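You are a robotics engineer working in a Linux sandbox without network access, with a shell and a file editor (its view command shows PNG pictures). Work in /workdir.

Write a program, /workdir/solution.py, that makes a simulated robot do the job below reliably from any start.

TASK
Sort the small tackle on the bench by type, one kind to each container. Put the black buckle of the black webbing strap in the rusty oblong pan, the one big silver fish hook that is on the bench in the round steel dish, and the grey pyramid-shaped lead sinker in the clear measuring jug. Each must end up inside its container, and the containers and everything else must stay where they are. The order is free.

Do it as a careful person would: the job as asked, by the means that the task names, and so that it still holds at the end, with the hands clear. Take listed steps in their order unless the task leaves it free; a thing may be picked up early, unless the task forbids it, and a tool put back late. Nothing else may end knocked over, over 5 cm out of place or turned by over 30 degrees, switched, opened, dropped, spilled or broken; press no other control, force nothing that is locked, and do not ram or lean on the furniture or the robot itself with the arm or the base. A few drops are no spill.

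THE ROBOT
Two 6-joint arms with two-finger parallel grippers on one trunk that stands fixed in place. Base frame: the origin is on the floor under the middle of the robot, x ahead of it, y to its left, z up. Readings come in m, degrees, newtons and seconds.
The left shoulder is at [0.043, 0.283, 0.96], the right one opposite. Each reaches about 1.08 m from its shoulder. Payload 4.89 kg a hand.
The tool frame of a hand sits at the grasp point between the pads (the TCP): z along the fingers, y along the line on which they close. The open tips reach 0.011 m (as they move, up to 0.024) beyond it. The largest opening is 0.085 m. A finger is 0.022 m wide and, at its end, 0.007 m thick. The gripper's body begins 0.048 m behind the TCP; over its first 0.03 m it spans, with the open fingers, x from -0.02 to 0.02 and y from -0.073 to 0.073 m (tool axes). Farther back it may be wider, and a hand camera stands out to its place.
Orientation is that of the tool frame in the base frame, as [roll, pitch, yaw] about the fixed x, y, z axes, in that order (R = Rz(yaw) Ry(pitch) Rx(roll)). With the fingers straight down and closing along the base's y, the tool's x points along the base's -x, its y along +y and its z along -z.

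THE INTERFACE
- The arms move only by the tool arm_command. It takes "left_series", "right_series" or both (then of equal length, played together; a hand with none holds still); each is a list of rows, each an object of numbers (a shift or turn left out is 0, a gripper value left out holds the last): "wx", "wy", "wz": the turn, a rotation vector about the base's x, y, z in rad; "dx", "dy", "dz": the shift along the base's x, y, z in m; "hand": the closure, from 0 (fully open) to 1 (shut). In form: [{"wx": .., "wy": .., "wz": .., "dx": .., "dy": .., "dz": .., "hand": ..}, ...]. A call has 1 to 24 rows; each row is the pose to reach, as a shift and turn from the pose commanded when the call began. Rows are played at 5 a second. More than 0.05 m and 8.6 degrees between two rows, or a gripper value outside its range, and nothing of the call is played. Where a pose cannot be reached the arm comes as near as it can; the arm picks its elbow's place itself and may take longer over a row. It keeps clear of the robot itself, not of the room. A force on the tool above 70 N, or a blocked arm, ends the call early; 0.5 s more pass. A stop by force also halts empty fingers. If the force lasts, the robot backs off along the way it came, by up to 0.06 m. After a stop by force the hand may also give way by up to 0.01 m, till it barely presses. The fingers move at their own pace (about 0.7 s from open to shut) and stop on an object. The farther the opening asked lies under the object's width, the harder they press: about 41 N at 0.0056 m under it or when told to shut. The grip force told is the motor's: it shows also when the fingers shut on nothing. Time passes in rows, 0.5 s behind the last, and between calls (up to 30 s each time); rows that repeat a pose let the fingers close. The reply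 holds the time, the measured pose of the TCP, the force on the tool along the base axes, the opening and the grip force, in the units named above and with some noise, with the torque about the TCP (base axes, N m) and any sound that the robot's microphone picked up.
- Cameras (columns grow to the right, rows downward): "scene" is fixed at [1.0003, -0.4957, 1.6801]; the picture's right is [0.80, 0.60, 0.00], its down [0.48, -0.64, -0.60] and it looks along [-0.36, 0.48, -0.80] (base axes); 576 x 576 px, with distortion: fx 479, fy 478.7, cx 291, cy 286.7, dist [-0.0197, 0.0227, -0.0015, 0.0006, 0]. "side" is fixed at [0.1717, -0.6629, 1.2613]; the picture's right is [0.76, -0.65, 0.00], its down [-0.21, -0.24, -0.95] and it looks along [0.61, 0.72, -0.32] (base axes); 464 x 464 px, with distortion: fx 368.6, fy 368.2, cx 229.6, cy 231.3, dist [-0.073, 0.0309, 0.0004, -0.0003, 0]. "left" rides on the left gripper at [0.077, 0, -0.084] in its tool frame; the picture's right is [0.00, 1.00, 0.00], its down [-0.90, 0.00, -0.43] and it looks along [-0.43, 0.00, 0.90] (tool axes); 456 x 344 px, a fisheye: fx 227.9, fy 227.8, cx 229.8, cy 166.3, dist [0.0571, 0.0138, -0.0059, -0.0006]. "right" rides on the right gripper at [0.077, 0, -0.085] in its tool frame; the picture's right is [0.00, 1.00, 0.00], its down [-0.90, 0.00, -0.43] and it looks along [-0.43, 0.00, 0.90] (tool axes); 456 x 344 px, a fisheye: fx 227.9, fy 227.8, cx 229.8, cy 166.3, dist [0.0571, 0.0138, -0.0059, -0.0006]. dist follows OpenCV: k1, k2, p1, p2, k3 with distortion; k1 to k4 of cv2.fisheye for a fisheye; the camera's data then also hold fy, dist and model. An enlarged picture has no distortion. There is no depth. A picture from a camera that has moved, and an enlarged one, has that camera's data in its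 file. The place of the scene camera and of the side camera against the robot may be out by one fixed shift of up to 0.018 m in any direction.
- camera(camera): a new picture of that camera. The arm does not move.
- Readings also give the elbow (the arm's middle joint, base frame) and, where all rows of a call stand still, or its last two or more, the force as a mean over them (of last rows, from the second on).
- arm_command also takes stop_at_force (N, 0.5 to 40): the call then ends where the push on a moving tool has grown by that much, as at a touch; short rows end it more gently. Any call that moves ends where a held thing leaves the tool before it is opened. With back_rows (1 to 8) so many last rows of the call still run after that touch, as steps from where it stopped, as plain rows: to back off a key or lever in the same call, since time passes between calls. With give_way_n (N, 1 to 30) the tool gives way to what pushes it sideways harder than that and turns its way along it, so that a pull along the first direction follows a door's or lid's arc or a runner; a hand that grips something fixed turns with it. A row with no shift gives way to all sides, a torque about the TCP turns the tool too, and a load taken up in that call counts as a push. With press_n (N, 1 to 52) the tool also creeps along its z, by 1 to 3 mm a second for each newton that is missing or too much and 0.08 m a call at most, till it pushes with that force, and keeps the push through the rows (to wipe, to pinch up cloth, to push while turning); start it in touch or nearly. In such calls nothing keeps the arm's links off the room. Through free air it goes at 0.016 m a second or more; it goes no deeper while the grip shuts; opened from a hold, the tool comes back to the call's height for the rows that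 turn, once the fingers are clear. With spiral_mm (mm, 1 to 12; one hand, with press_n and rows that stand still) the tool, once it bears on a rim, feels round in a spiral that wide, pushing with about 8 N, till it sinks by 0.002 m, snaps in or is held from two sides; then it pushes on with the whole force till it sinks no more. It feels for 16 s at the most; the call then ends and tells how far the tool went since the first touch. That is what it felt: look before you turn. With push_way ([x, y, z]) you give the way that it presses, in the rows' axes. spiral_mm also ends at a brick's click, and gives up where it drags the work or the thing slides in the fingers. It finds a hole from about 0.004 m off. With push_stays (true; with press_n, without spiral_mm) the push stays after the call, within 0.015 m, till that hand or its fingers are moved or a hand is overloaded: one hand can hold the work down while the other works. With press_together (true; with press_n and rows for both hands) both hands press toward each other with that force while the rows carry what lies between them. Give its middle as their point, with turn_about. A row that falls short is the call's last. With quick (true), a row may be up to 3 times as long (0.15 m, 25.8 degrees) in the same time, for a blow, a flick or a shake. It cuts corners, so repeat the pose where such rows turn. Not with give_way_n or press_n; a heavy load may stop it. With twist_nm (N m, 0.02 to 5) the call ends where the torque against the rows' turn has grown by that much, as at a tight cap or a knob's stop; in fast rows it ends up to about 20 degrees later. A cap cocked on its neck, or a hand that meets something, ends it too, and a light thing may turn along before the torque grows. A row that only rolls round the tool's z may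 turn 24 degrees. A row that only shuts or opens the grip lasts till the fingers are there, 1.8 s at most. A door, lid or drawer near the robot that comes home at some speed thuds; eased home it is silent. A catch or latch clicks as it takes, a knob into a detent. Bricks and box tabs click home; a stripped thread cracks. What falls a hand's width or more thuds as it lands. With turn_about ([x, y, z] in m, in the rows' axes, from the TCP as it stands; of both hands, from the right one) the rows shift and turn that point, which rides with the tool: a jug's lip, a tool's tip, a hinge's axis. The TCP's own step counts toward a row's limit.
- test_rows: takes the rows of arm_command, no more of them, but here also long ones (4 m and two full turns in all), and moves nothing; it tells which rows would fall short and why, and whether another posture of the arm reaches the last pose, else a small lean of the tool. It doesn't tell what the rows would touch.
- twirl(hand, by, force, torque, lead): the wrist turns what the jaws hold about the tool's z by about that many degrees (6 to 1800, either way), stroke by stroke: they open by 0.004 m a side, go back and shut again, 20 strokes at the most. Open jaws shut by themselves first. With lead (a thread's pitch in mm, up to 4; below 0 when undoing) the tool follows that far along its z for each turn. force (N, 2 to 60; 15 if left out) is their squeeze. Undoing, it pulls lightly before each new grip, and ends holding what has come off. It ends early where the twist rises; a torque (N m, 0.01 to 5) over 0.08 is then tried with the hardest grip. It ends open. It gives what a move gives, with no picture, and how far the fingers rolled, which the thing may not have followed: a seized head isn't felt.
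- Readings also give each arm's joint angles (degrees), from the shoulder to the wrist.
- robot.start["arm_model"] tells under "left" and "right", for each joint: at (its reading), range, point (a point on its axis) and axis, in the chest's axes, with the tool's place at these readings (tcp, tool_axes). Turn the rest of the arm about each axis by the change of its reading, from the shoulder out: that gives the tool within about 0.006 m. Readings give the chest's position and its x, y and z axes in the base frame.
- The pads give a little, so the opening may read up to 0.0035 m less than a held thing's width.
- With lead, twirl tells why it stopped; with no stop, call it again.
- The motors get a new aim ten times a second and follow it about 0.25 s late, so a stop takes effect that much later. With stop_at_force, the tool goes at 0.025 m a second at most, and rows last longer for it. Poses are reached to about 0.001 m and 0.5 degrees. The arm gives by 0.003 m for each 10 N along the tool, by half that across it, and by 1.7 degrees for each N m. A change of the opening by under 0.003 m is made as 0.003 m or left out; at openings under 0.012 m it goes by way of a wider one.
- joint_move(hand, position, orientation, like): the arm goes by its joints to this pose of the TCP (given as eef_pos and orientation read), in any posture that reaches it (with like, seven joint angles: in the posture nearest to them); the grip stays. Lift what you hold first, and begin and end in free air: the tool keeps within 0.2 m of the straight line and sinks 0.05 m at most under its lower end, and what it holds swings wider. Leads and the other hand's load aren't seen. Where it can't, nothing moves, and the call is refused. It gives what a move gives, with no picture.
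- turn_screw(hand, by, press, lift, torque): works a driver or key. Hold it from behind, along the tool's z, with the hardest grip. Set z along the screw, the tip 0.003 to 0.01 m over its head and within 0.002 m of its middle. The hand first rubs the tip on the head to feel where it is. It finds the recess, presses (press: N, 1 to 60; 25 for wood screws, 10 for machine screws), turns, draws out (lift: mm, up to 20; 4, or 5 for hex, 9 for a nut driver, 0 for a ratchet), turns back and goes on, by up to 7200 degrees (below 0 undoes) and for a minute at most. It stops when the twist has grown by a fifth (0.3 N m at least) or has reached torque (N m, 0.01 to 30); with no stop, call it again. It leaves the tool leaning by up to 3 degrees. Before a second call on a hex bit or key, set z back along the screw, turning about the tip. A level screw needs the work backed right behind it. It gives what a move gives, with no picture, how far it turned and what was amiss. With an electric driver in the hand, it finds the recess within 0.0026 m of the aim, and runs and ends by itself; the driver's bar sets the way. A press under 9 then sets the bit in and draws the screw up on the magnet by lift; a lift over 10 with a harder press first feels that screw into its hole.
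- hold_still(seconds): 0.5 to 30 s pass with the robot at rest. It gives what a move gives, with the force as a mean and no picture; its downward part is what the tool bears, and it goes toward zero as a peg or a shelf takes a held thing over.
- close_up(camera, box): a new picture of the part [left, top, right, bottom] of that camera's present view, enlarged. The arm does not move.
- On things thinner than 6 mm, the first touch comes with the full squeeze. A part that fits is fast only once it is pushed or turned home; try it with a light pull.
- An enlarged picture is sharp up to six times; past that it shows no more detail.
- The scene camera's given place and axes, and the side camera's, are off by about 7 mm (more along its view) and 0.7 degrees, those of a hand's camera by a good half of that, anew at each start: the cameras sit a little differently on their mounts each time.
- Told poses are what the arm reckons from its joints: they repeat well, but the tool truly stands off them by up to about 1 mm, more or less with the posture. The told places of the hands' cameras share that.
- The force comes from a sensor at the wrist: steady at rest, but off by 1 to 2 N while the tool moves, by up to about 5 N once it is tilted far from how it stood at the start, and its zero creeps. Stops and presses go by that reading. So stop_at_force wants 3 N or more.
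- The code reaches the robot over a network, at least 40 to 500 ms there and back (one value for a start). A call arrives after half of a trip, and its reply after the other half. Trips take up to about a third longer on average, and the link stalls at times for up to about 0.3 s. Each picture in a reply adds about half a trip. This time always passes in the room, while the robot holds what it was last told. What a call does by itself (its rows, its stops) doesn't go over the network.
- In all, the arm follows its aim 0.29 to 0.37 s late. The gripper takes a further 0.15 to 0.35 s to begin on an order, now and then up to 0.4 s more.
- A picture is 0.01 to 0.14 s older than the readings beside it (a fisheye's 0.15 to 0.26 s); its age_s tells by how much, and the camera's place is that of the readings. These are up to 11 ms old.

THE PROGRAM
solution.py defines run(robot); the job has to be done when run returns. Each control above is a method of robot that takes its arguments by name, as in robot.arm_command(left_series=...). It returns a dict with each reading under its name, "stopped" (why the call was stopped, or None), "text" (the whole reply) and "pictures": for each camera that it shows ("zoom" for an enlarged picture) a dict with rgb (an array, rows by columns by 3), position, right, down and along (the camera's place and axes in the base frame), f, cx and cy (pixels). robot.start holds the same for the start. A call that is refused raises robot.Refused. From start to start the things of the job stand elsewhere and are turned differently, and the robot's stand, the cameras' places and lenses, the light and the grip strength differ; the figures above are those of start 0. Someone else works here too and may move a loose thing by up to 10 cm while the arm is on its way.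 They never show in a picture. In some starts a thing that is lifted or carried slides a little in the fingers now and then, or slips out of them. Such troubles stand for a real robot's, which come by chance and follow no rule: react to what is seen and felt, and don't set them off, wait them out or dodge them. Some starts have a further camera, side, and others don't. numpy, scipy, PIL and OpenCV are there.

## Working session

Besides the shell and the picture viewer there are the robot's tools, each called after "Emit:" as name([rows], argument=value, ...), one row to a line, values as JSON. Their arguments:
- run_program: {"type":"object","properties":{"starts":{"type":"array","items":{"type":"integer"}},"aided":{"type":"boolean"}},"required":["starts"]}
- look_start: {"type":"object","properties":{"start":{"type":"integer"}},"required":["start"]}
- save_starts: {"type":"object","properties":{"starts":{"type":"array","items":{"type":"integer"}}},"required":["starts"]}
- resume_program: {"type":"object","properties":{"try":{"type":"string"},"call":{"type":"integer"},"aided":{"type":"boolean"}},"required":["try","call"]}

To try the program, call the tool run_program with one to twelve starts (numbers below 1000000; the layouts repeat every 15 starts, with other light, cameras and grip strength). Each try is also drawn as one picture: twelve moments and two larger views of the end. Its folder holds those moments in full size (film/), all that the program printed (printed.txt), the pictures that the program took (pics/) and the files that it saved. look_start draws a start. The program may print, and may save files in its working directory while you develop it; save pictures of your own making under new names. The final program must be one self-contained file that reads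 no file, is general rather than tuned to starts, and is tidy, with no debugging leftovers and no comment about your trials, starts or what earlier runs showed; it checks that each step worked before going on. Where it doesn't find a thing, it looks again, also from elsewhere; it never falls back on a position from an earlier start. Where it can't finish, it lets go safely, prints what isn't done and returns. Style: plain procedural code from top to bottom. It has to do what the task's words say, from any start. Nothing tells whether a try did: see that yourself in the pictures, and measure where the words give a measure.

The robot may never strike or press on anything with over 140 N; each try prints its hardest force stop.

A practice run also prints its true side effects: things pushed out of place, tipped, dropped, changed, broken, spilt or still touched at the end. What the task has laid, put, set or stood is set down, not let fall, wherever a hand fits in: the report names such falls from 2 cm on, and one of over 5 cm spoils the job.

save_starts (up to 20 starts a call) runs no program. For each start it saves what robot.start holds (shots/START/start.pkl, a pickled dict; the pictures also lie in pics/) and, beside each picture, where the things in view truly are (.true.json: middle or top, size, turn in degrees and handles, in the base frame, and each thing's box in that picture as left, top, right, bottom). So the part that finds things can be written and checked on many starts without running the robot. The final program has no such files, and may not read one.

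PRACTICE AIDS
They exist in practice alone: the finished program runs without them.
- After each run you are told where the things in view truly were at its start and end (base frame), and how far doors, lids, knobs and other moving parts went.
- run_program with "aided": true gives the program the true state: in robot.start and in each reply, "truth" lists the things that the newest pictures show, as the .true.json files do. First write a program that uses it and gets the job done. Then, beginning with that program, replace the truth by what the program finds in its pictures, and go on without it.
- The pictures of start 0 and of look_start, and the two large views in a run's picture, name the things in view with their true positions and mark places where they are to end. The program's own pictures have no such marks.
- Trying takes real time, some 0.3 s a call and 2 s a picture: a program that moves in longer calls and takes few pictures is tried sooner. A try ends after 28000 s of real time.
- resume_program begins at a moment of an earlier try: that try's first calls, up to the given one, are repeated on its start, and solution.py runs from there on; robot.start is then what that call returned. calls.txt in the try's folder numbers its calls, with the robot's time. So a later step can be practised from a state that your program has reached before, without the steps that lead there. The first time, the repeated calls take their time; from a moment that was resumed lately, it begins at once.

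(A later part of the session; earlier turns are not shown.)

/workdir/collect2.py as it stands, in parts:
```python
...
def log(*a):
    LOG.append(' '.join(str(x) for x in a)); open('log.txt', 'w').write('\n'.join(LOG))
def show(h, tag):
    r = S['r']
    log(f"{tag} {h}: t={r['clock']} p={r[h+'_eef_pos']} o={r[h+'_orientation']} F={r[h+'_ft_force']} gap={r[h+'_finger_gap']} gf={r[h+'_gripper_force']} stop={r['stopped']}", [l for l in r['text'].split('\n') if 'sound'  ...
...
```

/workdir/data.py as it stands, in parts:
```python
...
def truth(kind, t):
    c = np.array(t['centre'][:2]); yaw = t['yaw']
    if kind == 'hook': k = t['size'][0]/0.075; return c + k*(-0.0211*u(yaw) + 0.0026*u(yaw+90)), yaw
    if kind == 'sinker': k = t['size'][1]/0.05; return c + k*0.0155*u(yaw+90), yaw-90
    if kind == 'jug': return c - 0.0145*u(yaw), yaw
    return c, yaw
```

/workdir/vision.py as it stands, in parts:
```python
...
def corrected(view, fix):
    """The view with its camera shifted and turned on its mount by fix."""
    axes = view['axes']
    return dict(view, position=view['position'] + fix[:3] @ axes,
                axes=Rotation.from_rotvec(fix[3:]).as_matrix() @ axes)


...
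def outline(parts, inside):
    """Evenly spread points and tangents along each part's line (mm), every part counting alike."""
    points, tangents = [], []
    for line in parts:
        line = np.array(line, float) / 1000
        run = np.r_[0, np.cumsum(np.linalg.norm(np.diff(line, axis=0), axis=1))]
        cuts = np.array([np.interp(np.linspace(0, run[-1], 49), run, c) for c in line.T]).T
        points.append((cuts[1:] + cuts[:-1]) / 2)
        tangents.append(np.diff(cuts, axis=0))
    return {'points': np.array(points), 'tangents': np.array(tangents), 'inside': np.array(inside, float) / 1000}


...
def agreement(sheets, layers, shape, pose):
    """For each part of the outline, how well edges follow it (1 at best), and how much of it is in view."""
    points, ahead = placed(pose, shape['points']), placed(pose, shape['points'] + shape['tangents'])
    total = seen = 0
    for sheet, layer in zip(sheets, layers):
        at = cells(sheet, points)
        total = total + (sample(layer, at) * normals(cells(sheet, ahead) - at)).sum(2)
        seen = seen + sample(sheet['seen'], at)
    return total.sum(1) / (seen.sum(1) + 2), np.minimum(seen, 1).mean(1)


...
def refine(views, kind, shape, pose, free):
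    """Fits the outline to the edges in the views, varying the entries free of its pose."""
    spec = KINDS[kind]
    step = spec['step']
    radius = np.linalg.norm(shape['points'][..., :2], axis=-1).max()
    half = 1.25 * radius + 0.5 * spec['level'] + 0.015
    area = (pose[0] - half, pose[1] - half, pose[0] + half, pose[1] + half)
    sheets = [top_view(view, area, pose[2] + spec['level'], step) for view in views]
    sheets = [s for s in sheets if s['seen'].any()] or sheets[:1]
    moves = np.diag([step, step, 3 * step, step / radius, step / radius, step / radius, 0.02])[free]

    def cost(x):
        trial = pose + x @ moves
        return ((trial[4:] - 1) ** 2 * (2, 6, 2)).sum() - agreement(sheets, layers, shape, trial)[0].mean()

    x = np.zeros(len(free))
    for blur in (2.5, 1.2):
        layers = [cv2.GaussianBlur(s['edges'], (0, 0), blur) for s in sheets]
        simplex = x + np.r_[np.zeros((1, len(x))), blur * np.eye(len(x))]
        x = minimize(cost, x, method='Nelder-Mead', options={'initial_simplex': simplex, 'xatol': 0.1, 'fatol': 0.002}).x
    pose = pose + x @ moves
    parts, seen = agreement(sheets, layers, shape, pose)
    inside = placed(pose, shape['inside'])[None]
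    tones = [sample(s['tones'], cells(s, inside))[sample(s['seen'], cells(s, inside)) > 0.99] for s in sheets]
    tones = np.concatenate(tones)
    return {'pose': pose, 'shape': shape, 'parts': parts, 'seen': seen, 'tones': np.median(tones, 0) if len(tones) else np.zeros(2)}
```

View /workdir/tmp/a.png

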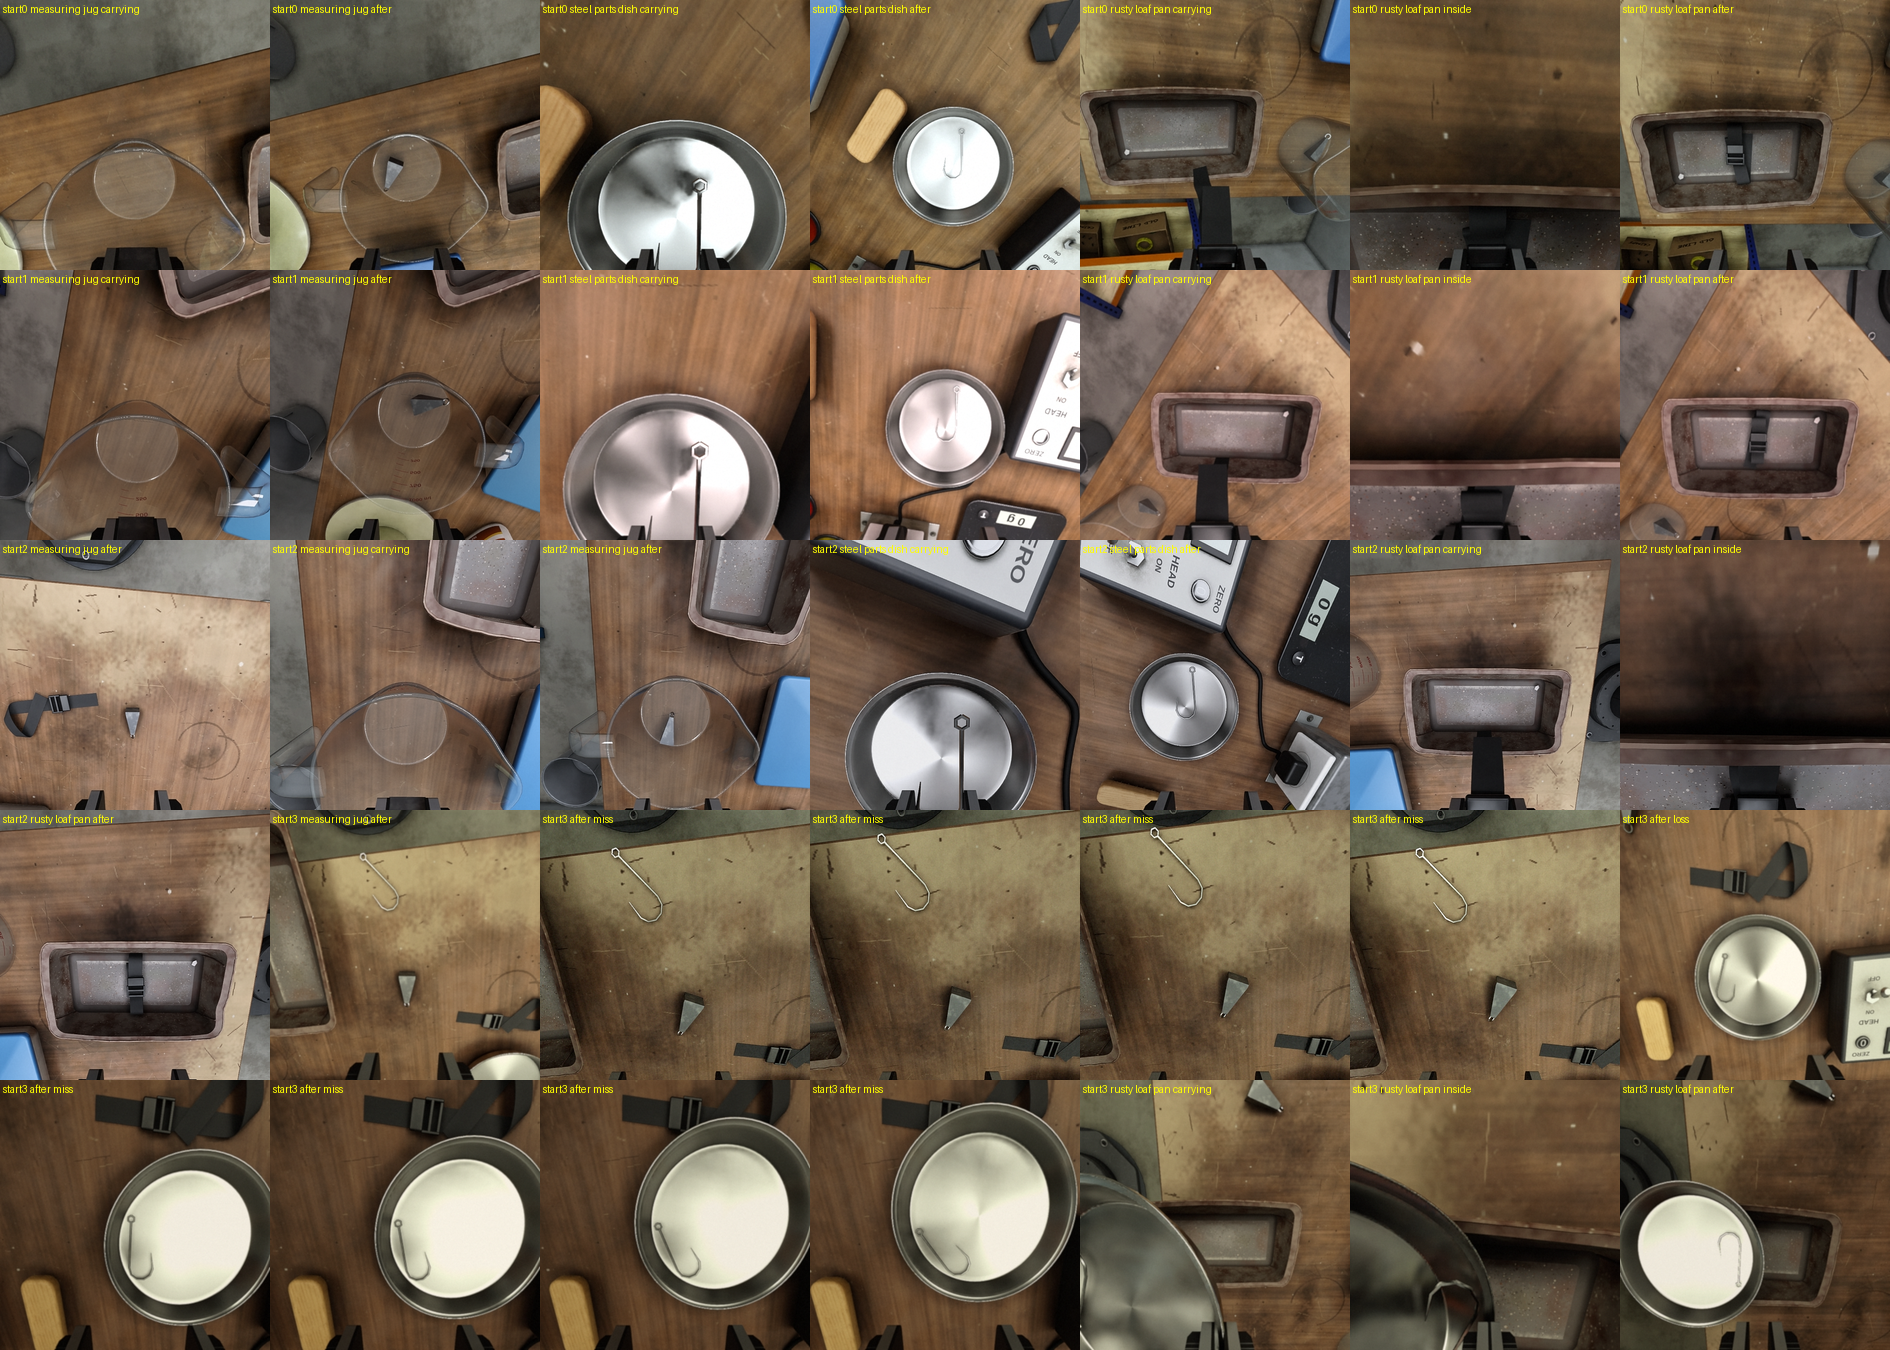

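```bash
cd /workdir && cat > main.py <<'EOF'
"""Sorts the tackle: the sinker into the jug, the hook into the dish and the strap's buckle into the pan.

Everything is found by fitting outlines to the edges in the hand cameras' pictures.
Lengths are in metres and angles in radians, but the outlines are drawn in millimetres and degrees.
"""
import cv2
import numpy as np
from scipy.optimize import least_squares, minimize
from scipy.spatial.transform import Rotation

JOBS = (('sinker', 'jug'), ('hook', 'dish'), ('buckle', 'pan'))
ATTEMPTS = 8

UP = np.array([0.0, 0.0, 1.0])
FINGERS_DOWN = np.diag([-1.0, 1.0, -1.0])
ARM_BASE = {'left': np.array([0.06, 0.42]), 'right': np.array([0.06, -0.42])}
PARKED = {'left': np.array([0.36, 0.42, 1.2]), 'right': np.array([0.36, -0.42, 1.2])}
UPRIGHT_REACH, LEANING_REACH = 0.90, 0.94
FULL_GAP = 0.085

WORK_AREA = (0.36, -0.50, 1.04, 0.64)
ROUGH_BENCH_HEIGHT = 0.80
TRAVEL_HEIGHT = 0.22
CALIBRATION_SPOT = {'left': (0.64, 0.30), 'right': (0.64, 0.05)}
SURVEY_SPOTS = {'left': ((0.60, 0.20), (0.60, 0.46), (0.80, 0.44), (0.80, 0.20)),
                'right': ((0.58, -0.05), (0.79, -0.08), (0.79, -0.30), (0.58, -0.30))}
WIDE, MEDIUM, NEAR = [125, 0, 335, 200], [150, 40, 310, 200], [160, 60, 300, 200]


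# Shapes

def unit(angle):
    return np.array([np.cos(angle), np.sin(angle)])


def arc(radius, start, end, z, middle=(0, 0)):
    return [(*(middle + radius * unit(a)), z) for a in np.radians(np.linspace(start, end, 25))]


def oblong(a, b, corner, z):
    line = []
    for k, (i, j) in enumerate(((1, 1), (-1, 1), (-1, -1), (1, -1))):
        line += arc(corner, 90 * k, 90 * k + 90, z, (i * (a - corner), j * (b - corner)))[::6]
    return line + line[:1]


def model(parts, inside, **facts):
    """A shape to look for: evenly spread points and tangents along each part of its outline, and points inside it."""
    points, tangents = [], []
    for line in parts:
        line = np.array(line, float) / 1000
        run = np.r_[0, np.cumsum(np.linalg.norm(np.diff(line, axis=0), axis=1))]
        cuts = np.array([np.interp(np.linspace(0, run[-1], 49), run, c) for c in line.T]).T
        points.append((cuts[1:] + cuts[:-1]) / 2)
        tangents.append(np.diff(cuts, axis=0))
    return dict(facts, points=np.array(points), tangents=np.array(tangents), inside=np.array(inside, float) / 1000)


def hook_model(side):
    parts = [[(0, -13.2, 1), (25, -13.2, 1)], [(25, -13.2, 1), (49, -13.2, 1)], arc(13.1, 180, 270, 1),
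             arc(13.1, 90, 180, 1), [(0, 13.2, 1), (15, 10.6, 1)], arc(3.3, 0, 360, 1, (52.4, -13.2))]
    return model([np.array(part) * (1, side, 1) for part in parts], [(x, -13.2 * side, 1) for x in range(0, 48, 4)],
                 level=0.001, cell=0.0008, turns=range(0, 360, 5), sizes=(0.95, 1.05), free=[0, 1, 3, 4],
                 least=0.48, grip=0.004, middle=0.021, width=0.0285, spare=0)


def sinker_model():
    parts = [[(-5.5, -10, 19.7), (32, -2.8, 5.4)], [(-5.5, 10, 19.7), (32, 2.8, 5.4)],
             [(-5.5, -10, 19.7), (-5.5, 10, 19.7)]]
    return model(parts, [(x, y * (9 - x / 5.2), 17.6 - 0.38 * x) for x in range(-2, 28, 4) for y in (-0.5, 0, 0.5)],
                 level=0.015, cell=0.0008, turns=range(0, 360, 8), sizes=(0.95, 1.07), free=[0, 1, 3, 4],
                 least=0.56, grip=0.0025, middle=0.012, width=0.019, spare=0.001)


def buckle_model():
    parts = [[(-13, y, 4), (13, 1.06 * y, 4)] for y in (-11.5, 11.5)]
    parts += [[(x, -10, 4), (x, 10, 4)] for x in (-13.2, -2.5, 3.3, 13)]
    return model(parts, [(x, y, 4) for x in range(-10, 11, 5) for y in range(-8, 9, 4)],
                 level=0.004, cell=0.0006, turns=range(0, 360, 10), sizes=(1.0,), free=[0, 1, 3],
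                 least=0.42, grip=0, middle=0, width=0.025, spare=0)


def pan_model():
    rim, mouth = oblong(114, 59.5, 16, 57), oblong(104, 51.5, 12, 57)
    return model([rim[:11], rim[10:], mouth[:11], mouth[10:]], oblong(96, 47, 12, 30),
                 level=0.057, cell=0.0016, turns=range(0, 180, 3), sizes=(0.96, 1.0, 1.04), free=[0, 1, 3, 4, 5],
                 least=0.45, room=(0.1, 0.048), roundness=8, floor=0.003, carry=0.30)


def dish_model():
    return model([arc(73.5, 0, 180, 42), arc(73.5, 180, 360, 42), arc(62, 0, 360, 14)], arc(35, 0, 360, 14),
                 level=0.042, cell=0.0014, turns=(0,), sizes=np.arange(0.88, 1.13, 0.03), free=[0, 1, 4],
                 least=0.55, room=(0.062, 0.062), roundness=2, floor=0.014, carry=0.14)


def jug_model():
    halves = [arc(59, 0, 125 * side, 145) + [(-69, 9 * side, 145), (-71, 0, 145)] for side in (1, -1)]
    return model(halves + [arc(48, 0, 360, 2)], arc(35, 0, 360, 2),
                 level=0.145, cell=0.0012, turns=range(0, 360, 20), sizes=(0.95, 1.0, 1.05), free=[0, 1, 3, 4],
                 least=0.36, room=(0.05, 0.05), roundness=2, floor=0.002, carry=0.19)


MODELS = {'sinker': [sinker_model()], 'hook': [hook_model(1), hook_model(-1)], 'buckle': [buckle_model()],
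          'jug': [jug_model()], 'dish': [dish_model()], 'pan': [pan_model()]}


def placed(pose, points):
    """Points of a model at pose: x, y, z, yaw, size and relative width."""
    x, y, z, yaw, size, width = pose
    c, s = unit(yaw)
    return (np.asarray(points) * size * (1, width, 1)) @ np.array([[c, s, 0], [-s, c, 0], [0, 0, 1]]) + (x, y, z)


def point_of(fit, name):
    return placed(fit['pose'], (fit['model'].get(name, 0), 0, 0))


def holds(container, point):
    x, y, _, yaw, size, _ = container['pose']
    local = np.array([unit(yaw), unit(yaw + np.pi / 2)]) @ (point[:2] - (x, y)) / size
    return np.linalg.norm(local / container['model']['room'], container['model']['roundness']) < 1


# Camera geometry

def corrected(view, fix):
    """The view with its camera shifted and turned on its mount by fix."""
    return dict(view, position=view['position'] + fix[:3] @ view['axes'],
                axes=Rotation.from_rotvec(fix[3:]).as_matrix() @ view['axes'])


def project(view, points):
    local = (points - view['position']) @ view['axes'].T
    return local[..., :2] / np.maximum(local[..., 2:], 1e-3) * view['f'] + view['centre']


def on_plane(view, pixels, z):
    rays = np.c_[(pixels - view['centre']) / view['f'], np.ones(len(pixels))] @ view['axes']
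    return view['position'][:2] + rays[:, :2] * (z - view['position'][2]) / rays[:, 2:]


def shared_marks(views, z):
    """For each two views, the pixels of the marks in the wood that both show."""
    sift = cv2.SIFT_create(1200, contrastThreshold=0.01)
    marks, pairs = [], []
    for index, view in enumerate(views):
        grey = np.log(view['rgb'].mean(2).astype(np.float32) + 10)
        detail = np.clip(128 + 400 * (grey - cv2.GaussianBlur(grey, (0, 0), 12)), 0, 255)
        points, looks = sift.detectAndCompute(detail.astype(np.uint8), None)
        if len(points) < 10:
            continue
        pixels = np.array([point.pt for point in points])
        for other, other_pixels, other_looks in marks:
            matches = [(m.queryIdx, m.trainIdx) for m, n in cv2.BFMatcher().knnMatch(looks, other_looks, 2)
                       if m.distance < 0.8 * n.distance]
            ours, theirs = np.array(matches, int).reshape(-1, 2).T
            a, b = pixels[ours], other_pixels[theirs]
            near = np.linalg.norm(on_plane(view, a, z) - on_plane(views[other], b, z), axis=1) < 0.04
            if near.sum() >= 10:
                pairs.append((index, other, a[near], b[near]))
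        marks.append((index, pixels, looks))
    return pairs


def calibration(views, z):
    """How each hand camera sits on its mount, and the bench's height, so that the views agree on the wood."""
    pairs = shared_marks(views, z)
    likely = np.tile([0.003, 0.003, 0.006, 0.005, 0.005, 0.005], 2)

    def gaps(x):
        fixed = [corrected(view, x[:6] if view['hand'] == 'left' else x[6:12]) for view in views]
        return np.concatenate([on_plane(fixed[i], a, x[12]) - on_plane(fixed[j], b, x[12]) for i, j, a, b in pairs])

    if not pairs:
        return None
    share = np.concatenate([np.full(len(a), min(1, 40 / len(a))) for _, _, a, _ in pairs])
    x = np.r_[np.zeros(12), z]
    for spread in (0.012, 0.006, 0.003, 0.002, 0.001, 0.001):
        weight = np.sqrt(share)[:, None] / (1 + (gaps(x) ** 2).sum(1, keepdims=True) / spread ** 2) / 0.001
        x = least_squares(lambda x: np.r_[(gaps(x) * weight).ravel(), x[:12] / likely], x, x_scale=0.01).x
    return {'left': x[:6], 'right': x[6:12]}, x[12]


# Finding shapes in pictures

def top_view(view, area, z, cell):
    """The view laid on the level z over area (x0, y0, x1, y1): its tones (lightness, warmth) and its edges."""
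    x, y = np.meshgrid(np.arange(area[0], area[2], cell), np.arange(area[1], area[3], cell), indexing='ij')
    pixels = project(view, np.dstack([x, y, np.full_like(x, z)])).astype(np.float32)
    picture = view['rgb'].astype(np.float32)
    shrink = cell * view['f'] / (view['position'][2] - z)
    if shrink > 1.2:
        picture = cv2.GaussianBlur(picture, (0, 0), 0.4 * shrink)
    logs = np.log(cv2.remap(picture, pixels, None, cv2.INTER_LINEAR, borderMode=cv2.BORDER_REPLICATE) + 8)
    last_row = min(picture.shape[0], project(view, view['fingertips'])[1])
    seen = ((pixels > 3) & (pixels < (picture.shape[1] - 4, last_row - 4))).all(2)
    tones = np.dstack([logs.mean(2), logs[..., 0] - logs[..., 2]])
    smooth = cv2.GaussianBlur(tones, (0, 0), 0.7) * np.float32([1, 1.5])
    field = ((cv2.Sobel(smooth, cv2.CV_32F, 0, 1) + 1j * cv2.Sobel(smooth, cv2.CV_32F, 1, 0)) ** 2).sum(2) / 64
    field = field / (np.abs(field) + 0.04 ** 2) * seen
    return {'tones': tones, 'edges': np.dstack([field.real, field.imag]).astype(np.float32),
            'seen': seen.astype(np.float32), 'eye': view['position'], 'corner': np.array(area[:2]), 'z': z, 'cell': cell}


def around(point, half):
    return point[0] - half, point[1] - half, point[0] + half, point[1] + half


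def cells(sheet, points):
    rays = points - sheet['eye']
    flat = sheet['eye'][:2] + rays[..., :2] * (sheet['z'] - sheet['eye'][2]) / rays[..., 2:]
    return (flat - sheet['corner']) / sheet['cell']


def sample(layer, at):
    return cv2.remap(layer, at[..., ::-1].astype(np.float32), None, cv2.INTER_LINEAR)


def edge_directions(tangents):
    angle = 2 * np.arctan2(tangents[..., 1], tangents[..., 0])
    return -np.stack([np.cos(angle), np.sin(angle)], -1)


def agreement(sheets, layers, shape, pose):
    """For each part of the outline, how well edges follow it (1 at best), and how much of it is in view."""
    points, ahead = placed(pose, shape['points']), placed(pose, shape['points'] + shape['tangents'])
    total = seen = 0
    for sheet, layer in zip(sheets, layers):
        at = cells(sheet, points)
        shown = sample(sheet['seen'], at)
        total = total + shown * (sample(layer, at) * edge_directions(cells(sheet, ahead) - at)).sum(2)
        seen = seen + shown
    return total.sum(1) / (seen.sum(1) + 2), np.minimum(seen, 1).mean(1)


def candidates(views, shape, area, z, count):
    """The best poses for the shape in area, found by sliding its outline over the views' joined edges."""
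    cell = shape['cell']
    field = seen = 0
    for view in views:
        sheet = top_view(view, area, z + shape['level'], cell)
        field, seen = field + sheet['edges'], seen + sheet['seen']
    field = field / np.maximum(seen, 1)[..., None]
    field = (cv2.GaussianBlur(field, (0, 0), 1.6) - 0.7 * cv2.GaussianBlur(field, (0, 0), 7))[::2, ::2]
    level = np.abs(shape['points'][..., 2].mean(1) - shape['level']) < 0.02
    options = [(yaw, size, 1) for yaw in np.radians(shape['turns']) for size in shape['sizes']]
    best, which = np.full(field.shape[:2], -1.0), np.zeros(field.shape[:2], int)
    for index, option in enumerate(options):
        pose = (0, 0, 0, *option)
        at = np.rint(placed(pose, shape['points'][level])[..., :2].reshape(-1, 2) / (2 * cell)).astype(int)
        half = np.abs(at).max()
        stencil = np.zeros((2 * half + 1, 2 * half + 1, 2), np.float32)
        np.add.at(stencil, tuple((at + half).T), edge_directions(placed(pose, shape['tangents'][level])).reshape(-1, 2))
        score = cv2.matchTemplate(cv2.copyMakeBorder(field, *[half] * 4, cv2.BORDER_CONSTANT), stencil, cv2.TM_CCORR)
        which[score > best] = index
        best = np.maximum(best, score)
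    poses = []
    for _ in range(count):
        i, j = np.unravel_index(best.argmax(), best.shape)
        poses.append(np.array([area[0] + 2 * cell * i, area[1] + 2 * cell * j, z, *options[which[i, j]]]))
        cv2.circle(best, (int(j), int(i)), 6, -1.0, -1)
    return poses


def refine(views, shape, pose, free):
    """Fits the outline to the edges in the views, varying the entries free of its pose."""
    cell = shape['cell']
    radius = np.linalg.norm(shape['points'][..., :2], axis=-1).max()
    area = around(pose, 1.25 * radius + 0.5 * shape['level'] + 0.015)
    sheets = [top_view(view, area, pose[2] + shape['level'], cell) for view in views]
    sheets = [sheet for sheet in sheets if sheet['seen'].any()] or sheets[:1]
    moves = np.diag([cell, cell, 3 * cell, cell / radius, cell / radius, cell / radius])[free]

    def cost(x):
        trial = pose + x @ moves
        return ((trial[4:] - 1) ** 2 * (2, 6)).sum() - agreement(sheets, layers, shape, trial)[0].mean()

    x = np.zeros(len(free))
    for blur in (2.5, 1.2):
        layers = [cv2.GaussianBlur(sheet['edges'], (0, 0), blur) for sheet in sheets]
        simplex = x + np.r_[np.zeros((1, len(x))), blur * np.eye(len(x))]
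        x = minimize(cost, x, method='Nelder-Mead', options={'initial_simplex': simplex, 'xatol': 0.1, 'fatol': 0.002}).x
    pose = pose + x @ moves
    parts, seen = agreement(sheets, layers, shape, pose)
    inside = placed(pose, shape['inside'])[None]
    tones = np.concatenate([sample(sheet['tones'], cells(sheet, inside))[sample(sheet['seen'], cells(sheet, inside)) > 0.99]
                            for sheet in sheets])
    return {'model': shape, 'pose': pose, 'parts': parts, 'seen': seen,
            'tones': np.median(tones, 0) if len(tones) else np.zeros(2)}
EOF
cat > t_all.py <<'EOF'
from main import *; import data, time, sys
np.set_printoptions(suppress=True, linewidth=220, precision=2)
def views(p):
    D = data.fixed(p)
    for v in D['views']:
        t, R = v['tool']; v['fingertips'] = t + R @ [0.012, 0, 0.026]
    return D
if __name__ == '__main__':
  for p in data.RUNS:
    D = views(p)
    line = p[9:].ljust(8)
    for h in ('left', 'right'):
        V = [v for v in D['views'] if v['tag'] == 'cal' and v['hand'] == h]
        l = np.log(np.array([v['rgb'] for v in V], float)+8)
        line += f" {h} {np.median(l.mean(3)):.2f} {np.median(l[...,0]-l[...,2]):.2f}"
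    for v in D['views']:
        k = [k for k in data.NAMES if data.NAMES[k] == v['tag']]
        if k:
            k = k[0]
            T = {t['name']: t for t in v['truth']}
            if v['tag'] not in T: continue
            xy, yaw = data.truth(k, T[v['tag']])
            R = [refine([v], s, q, s['free']) for s in MODELS[k] for q in candidates([v], s, around(xy+0.01, 0.13), D['z'], 4)]
            r = max(R, key=lambda r: r['parts'].mean()+r['parts'].min())
            l = np.log(v['rgb'].astype(float)+8)
            line += f" | {k} {(r['parts'].mean()+r['parts'].min())/2:.2f} e{np.linalg.norm(r['pose'][:2]-xy)*1000:.0f} {r['tones']-(np.median(l.mean(2)), np.median(l[...,0]-l[...,2]))}"
    print(line)
EOF
python t_all.py
```

```text
start0   left 4.88 0.50 right 4.79 0.57 | sinker 0.66 e1 [-0.11 -0.52] | hook 0.73 e1 [ 0.64 -0.49] | buckle 0.74 e0 [-0.29 -0.58]
start1   left 4.96 0.54 right 4.55 0.56 | sinker 0.72 e1 [ 0.28 -0.59] | hook 0.72 e1 [ 0.47 -0.46] | buckle 0.78 e1 [ 0.04 -0.5 ]
start2   left 4.91 0.38 right 4.77 0.39 | sinker 0.71 e2 [ 0.12 -0.5 ] | sinker 0.70 e1 [ 0.1  -0.49] | hook 0.69 e1 [ 0.3  -0.34] | buckle 0.76 e1 [ 0.02 -0.5 ]
start3   left 4.68 0.57 right 4.46 0.51 | sinker 0.74 e2 [ 0.22 -0.49] | sinker 0.72 e1 [ 0.19 -0.49] | sinker 0.76 e22 [ 0.42 -0.49] | sinker 0.75 e23 [ 0.43 -0.48] | sinker 0.76 e23 [ 0.4  -0.48] | hook 0.64 e1 [ 0.44 -0.27] | hook 0.57 e7 [ 0.21 -0.03] | hook 0.61 e7 [ 0.22 -0.03] | hook 0.60 e7 [ 0.18 -0.04] | hook 0.57 e6 [ 0.57 -0.07] | buckle 0.53 e1 [-0.79 -0.45]
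start10  left 4.82 0.60 right 4.61 0.67 | hook 0.74 e1 [ 0.37 -0.52] | hook 0.72 e1 [ 0.41 -0.48] | sinker 0.79 e2 [ 0.24 -0.6 ] | sinker 0.74 e2 [ 0.09 -0.59] | buckle 0.66 e0 [-0.83 -0.46] | buckle 0.67 e0 [-0.89 -0.48] | dish 0.80 e0 [ 0.43 -0.56] | dish 0.81 e0 [ 0.91 -0.66] | pan 0.58 e6 [-0.88  0.02] | pan 0.65 e3 [-1.41  0.13] | jug 0.73 e1 [ 0.1  -0.14] | jug 0.68 e1 [0.16 0.  ]
start11  left 4.71 0.49 right 4.59 0.51 | hook 0.66 e2 [ 0.25 -0.32] | hook 0.71 e2 [ 0.35 -0.39] | sinker 0.69 e2 [ 0.16 -0.36] | sinker 0.70 e2 [ 0.16 -0.37] | buckle 0.53 e1 [-0.69 -0.44] | buckle 0.52 e1 [-0.65 -0.44] | dish 0.80 e0 [ 0.54 -0.41] | dish 0.82 e1 [ 0.98 -0.45] | pan 0.59 e3 [-1.15  0.01] | pan 0.65 e3 [-1.12 -0.  ] | jug 0.62 e1 [ 0.04 -0.12] | jug 0.67 e2 [ 0.12 -0.01]
start12  left 4.71 0.56 right 4.54 0.72 | hook 0.66 e1 [ 0.31 -0.21] | hook 0.70 e1 [ 0.7  -0.39] | sinker 0.71 e1 [-0.02 -0.44] | sinker 0.72 e1 [-0.08 -0.45] | buckle 0.68 e1 [-0.42 -0.53] | buckle 0.69 e0 [-0.36 -0.52] | dish 0.81 e1 [ 0.46 -0.46] | dish 0.79 e0 [ 0.75 -0.47] | pan 0.64 e1 [-0.85 -0.02] | pan 0.66 e1 [-0.85 -0.04] | jug 0.62 e1 [ 0.09 -0.08] | jug 0.67 e1 [ 0.16 -0.09]
start13  left 4.89 0.48 right 4.71 0.52 | hook 0.68 e2 [ 0.22 -0.24] | hook 0.65 e2 [ 0.32 -0.27] | sinker 0.72 e2 [ 0.2  -0.33] | sinker 0.72 e2 [ 0.2  -0.33] | buckle 0.71 e1 [-0.33 -0.41] | buckle 0.73 e1 [-0.22 -0.42] | dish 0.78 e1 [ 0.42 -0.37] | dish 0.79 e1 [ 0.75 -0.53] | pan 0.64 e1 [-0.9   0.03] | pan 0.64 e2 [-0.86  0.08] | jug 0.61 e2 [-0.  -0.1] | jug 0.63 e1 [ 0.08 -0.  ]
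start14  left 4.96 0.38 right 4.76 0.47 | hook 0.71 e2 [ 0.19 -0.3 ] | hook 0.72 e1 [ 0.25 -0.3 ] | sinker 0.72 e1 [ 0.13 -0.31] | sinker 0.70 e1 [ 0.12 -0.31] | buckle 0.64 e1 [-0.73 -0.34] | buckle 0.67 e1 [-0.74 -0.33] | dish 0.80 e1 [ 0.43 -0.41] | dish 0.80 e1 [ 0.73 -0.39] | pan 0.58 e1 [-0.85  0.07] | pan 0.65 e1 [-0.88  0.17] | jug 0.60 e2 [ 0.02 -0.11] | jug 0.63 e2 [0.08 0.02]
start18  left 4.87 0.44 right 4.61 0.30 | hook 0.64 e1 [ 0.27 -0.22] | hook 0.61 e1 [ 0.38 -0.22] | sinker 0.74 e1 [ 0.14 -0.47] | sinker 0.72 e1 [ 0.12 -0.46] | buckle 0.72 e1 [-0.49 -0.43] | buckle 0.77 e1 [-0.07 -0.47] | dish 0.79 e1 [ 0.41 -0.38] | dish 0.81 e2 [ 0.8  -0.43] | pan 0.62 e1 [-0.96  0.02] | pan 0.64 e1 [-0.92  0.06] | jug 0.66 e0 [ 0.08 -0.09] | jug 0.63 e1 [ 0.18 -0.1 ]
start4   left 5.10 0.35 right 4.81 0.49 | hook 0.71 e1 [ 0.29 -0.32] | hook 0.71 e2 [ 0.32 -0.34] | sinker 0.68 e0 [-0.08 -0.34] | sinker 0.69 e1 [-0.09 -0.34] | buckle 0.63 e1 [-0.6  -0.46] | buckle 0.68 e1 [-0.52 -0.45] | dish 0.80 e2 [ 0.48 -0.35] | dish 0.81 e1 [ 0.89 -0.42] | pan 0.58 e5 [-1.38  0.12] | pan 0.63 e5 [-1.37  0.1 ] | jug 0.62 e2 [ 0.05 -0.14] | jug 0.65 e2 [ 0.13 -0.05]
start5   left 4.86 0.57 right 4.46 0.61 | hook 0.72 e1 [ 0.38 -0.43] | hook 0.70 e2 [ 0.52 -0.47] | sinker 0.77 e1 [ 0.36 -0.52] | sinker 0.75 e1 [ 0.37 -0.52] | buckle 0.67 e0 [-0.71 -0.46] | buckle 0.65 e1 [-0.71 -0.46] | dish 0.77 e1 [ 0.49 -0.45] | dish 0.79 e1 [ 0.92 -0.56] | pan 0.63 e2 [-0.71  0.16] | pan 0.63 e2 [-1.06  0.24] | jug 0.62 e2 [ 0.08 -0.14] | jug 0.66 e0 [ 0.17 -0.12]
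start6   left 4.69 0.21 right 4.60 0.38 | hook 0.68 e1 [ 0.25 -0.19] | hook 0.66 e1 [ 0.24 -0.19] | sinker 0.73 e1 [ 0.4  -0.36] | sinker 0.73 e1 [ 0.36 -0.37] | buckle 0.71 e1 [-0.5  -0.36] | buckle 0.75 e1 [-0.08 -0.33] | dish 0.80 e1 [ 0.44 -0.38] | dish 0.82 e1 [ 0.84 -0.39] | pan 0.61 e1 [-0.82  0.05] | pan 0.62 e2 [-0.84  0.03] | jug 0.64 e2 [ 0.09 -0.1 ] | jug 0.66 e2 [ 0.17 -0.1 ]
start7   left 4.85 0.42 right 4.50 0.25 | hook 0.73 e2 [ 0.43 -0.35] | hook 0.72 e2 [ 0.42 -0.38] | sinker 0.78 e1 [ 0.41 -0.5 ] | sinker 0.77 e0 [ 0.38 -0.48] | buckle 0.72 e1 [-0.39 -0.5 ] | buckle 0.74 e1 [-0.62 -0.51] | dish 0.80 e1 [ 0.48 -0.41] | dish 0.81 e2 [ 0.94 -0.47] | pan 0.61 e1 [-1.03  0.03] | pan 0.61 e2 [-1.06  0.02] | jug 0.65 e0 [ 0.04 -0.13] | jug 0.67 e2 [ 0.14 -0.1 ]
start8   left 4.84 0.42 right 4.63 0.27 | hook 0.72 e2 [ 0.26 -0.35] | hook 0.70 e0 [ 0.23 -0.32] | sinker 0.71 e1 [ 0.12 -0.53] | sinker 0.70 e1 [ 0.09 -0.53] | buckle 0.68 e1 [-0.78 -0.45] | buckle 0.69 e1 [-0.68 -0.44] | dish 0.78 e1 [ 0.38 -0.42] | dish 0.80 e1 [ 0.9  -0.49] | pan 0.66 e1 [-0.73 -0.03] | pan 0.68 e1 [-0.79 -0.02] | jug 0.63 e1 [ 0.04 -0.12] | jug 0.63 e1 [ 0.17 -0.03]
start9   left 4.89 0.47 right 4.72 0.56 | hook 0.70 e1 [ 0.33 -0.32] | hook 0.70 e2 [ 0.42 -0.38] | sinker 0.72 e0 [ 0.09 -0.38] | sinker 0.72 e0 [ 0.09 -0.37] | buckle 0.62 e1 [-0.74 -0.53] | buckle 0.69 e1 [-0.56 -0.5 ] | dish 0.81 e1 [ 0.46 -0.45] | dish 0.82 e1 [ 0.86 -0.53] | pan 0.67 e1 [-0.65  0.21] | pan 0.67 e0 [-0.64  0.27] | jug 0.66 e1 [ 0.13 -0.14] | jug 0.67 e2 [ 0.14 -0.14]
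```

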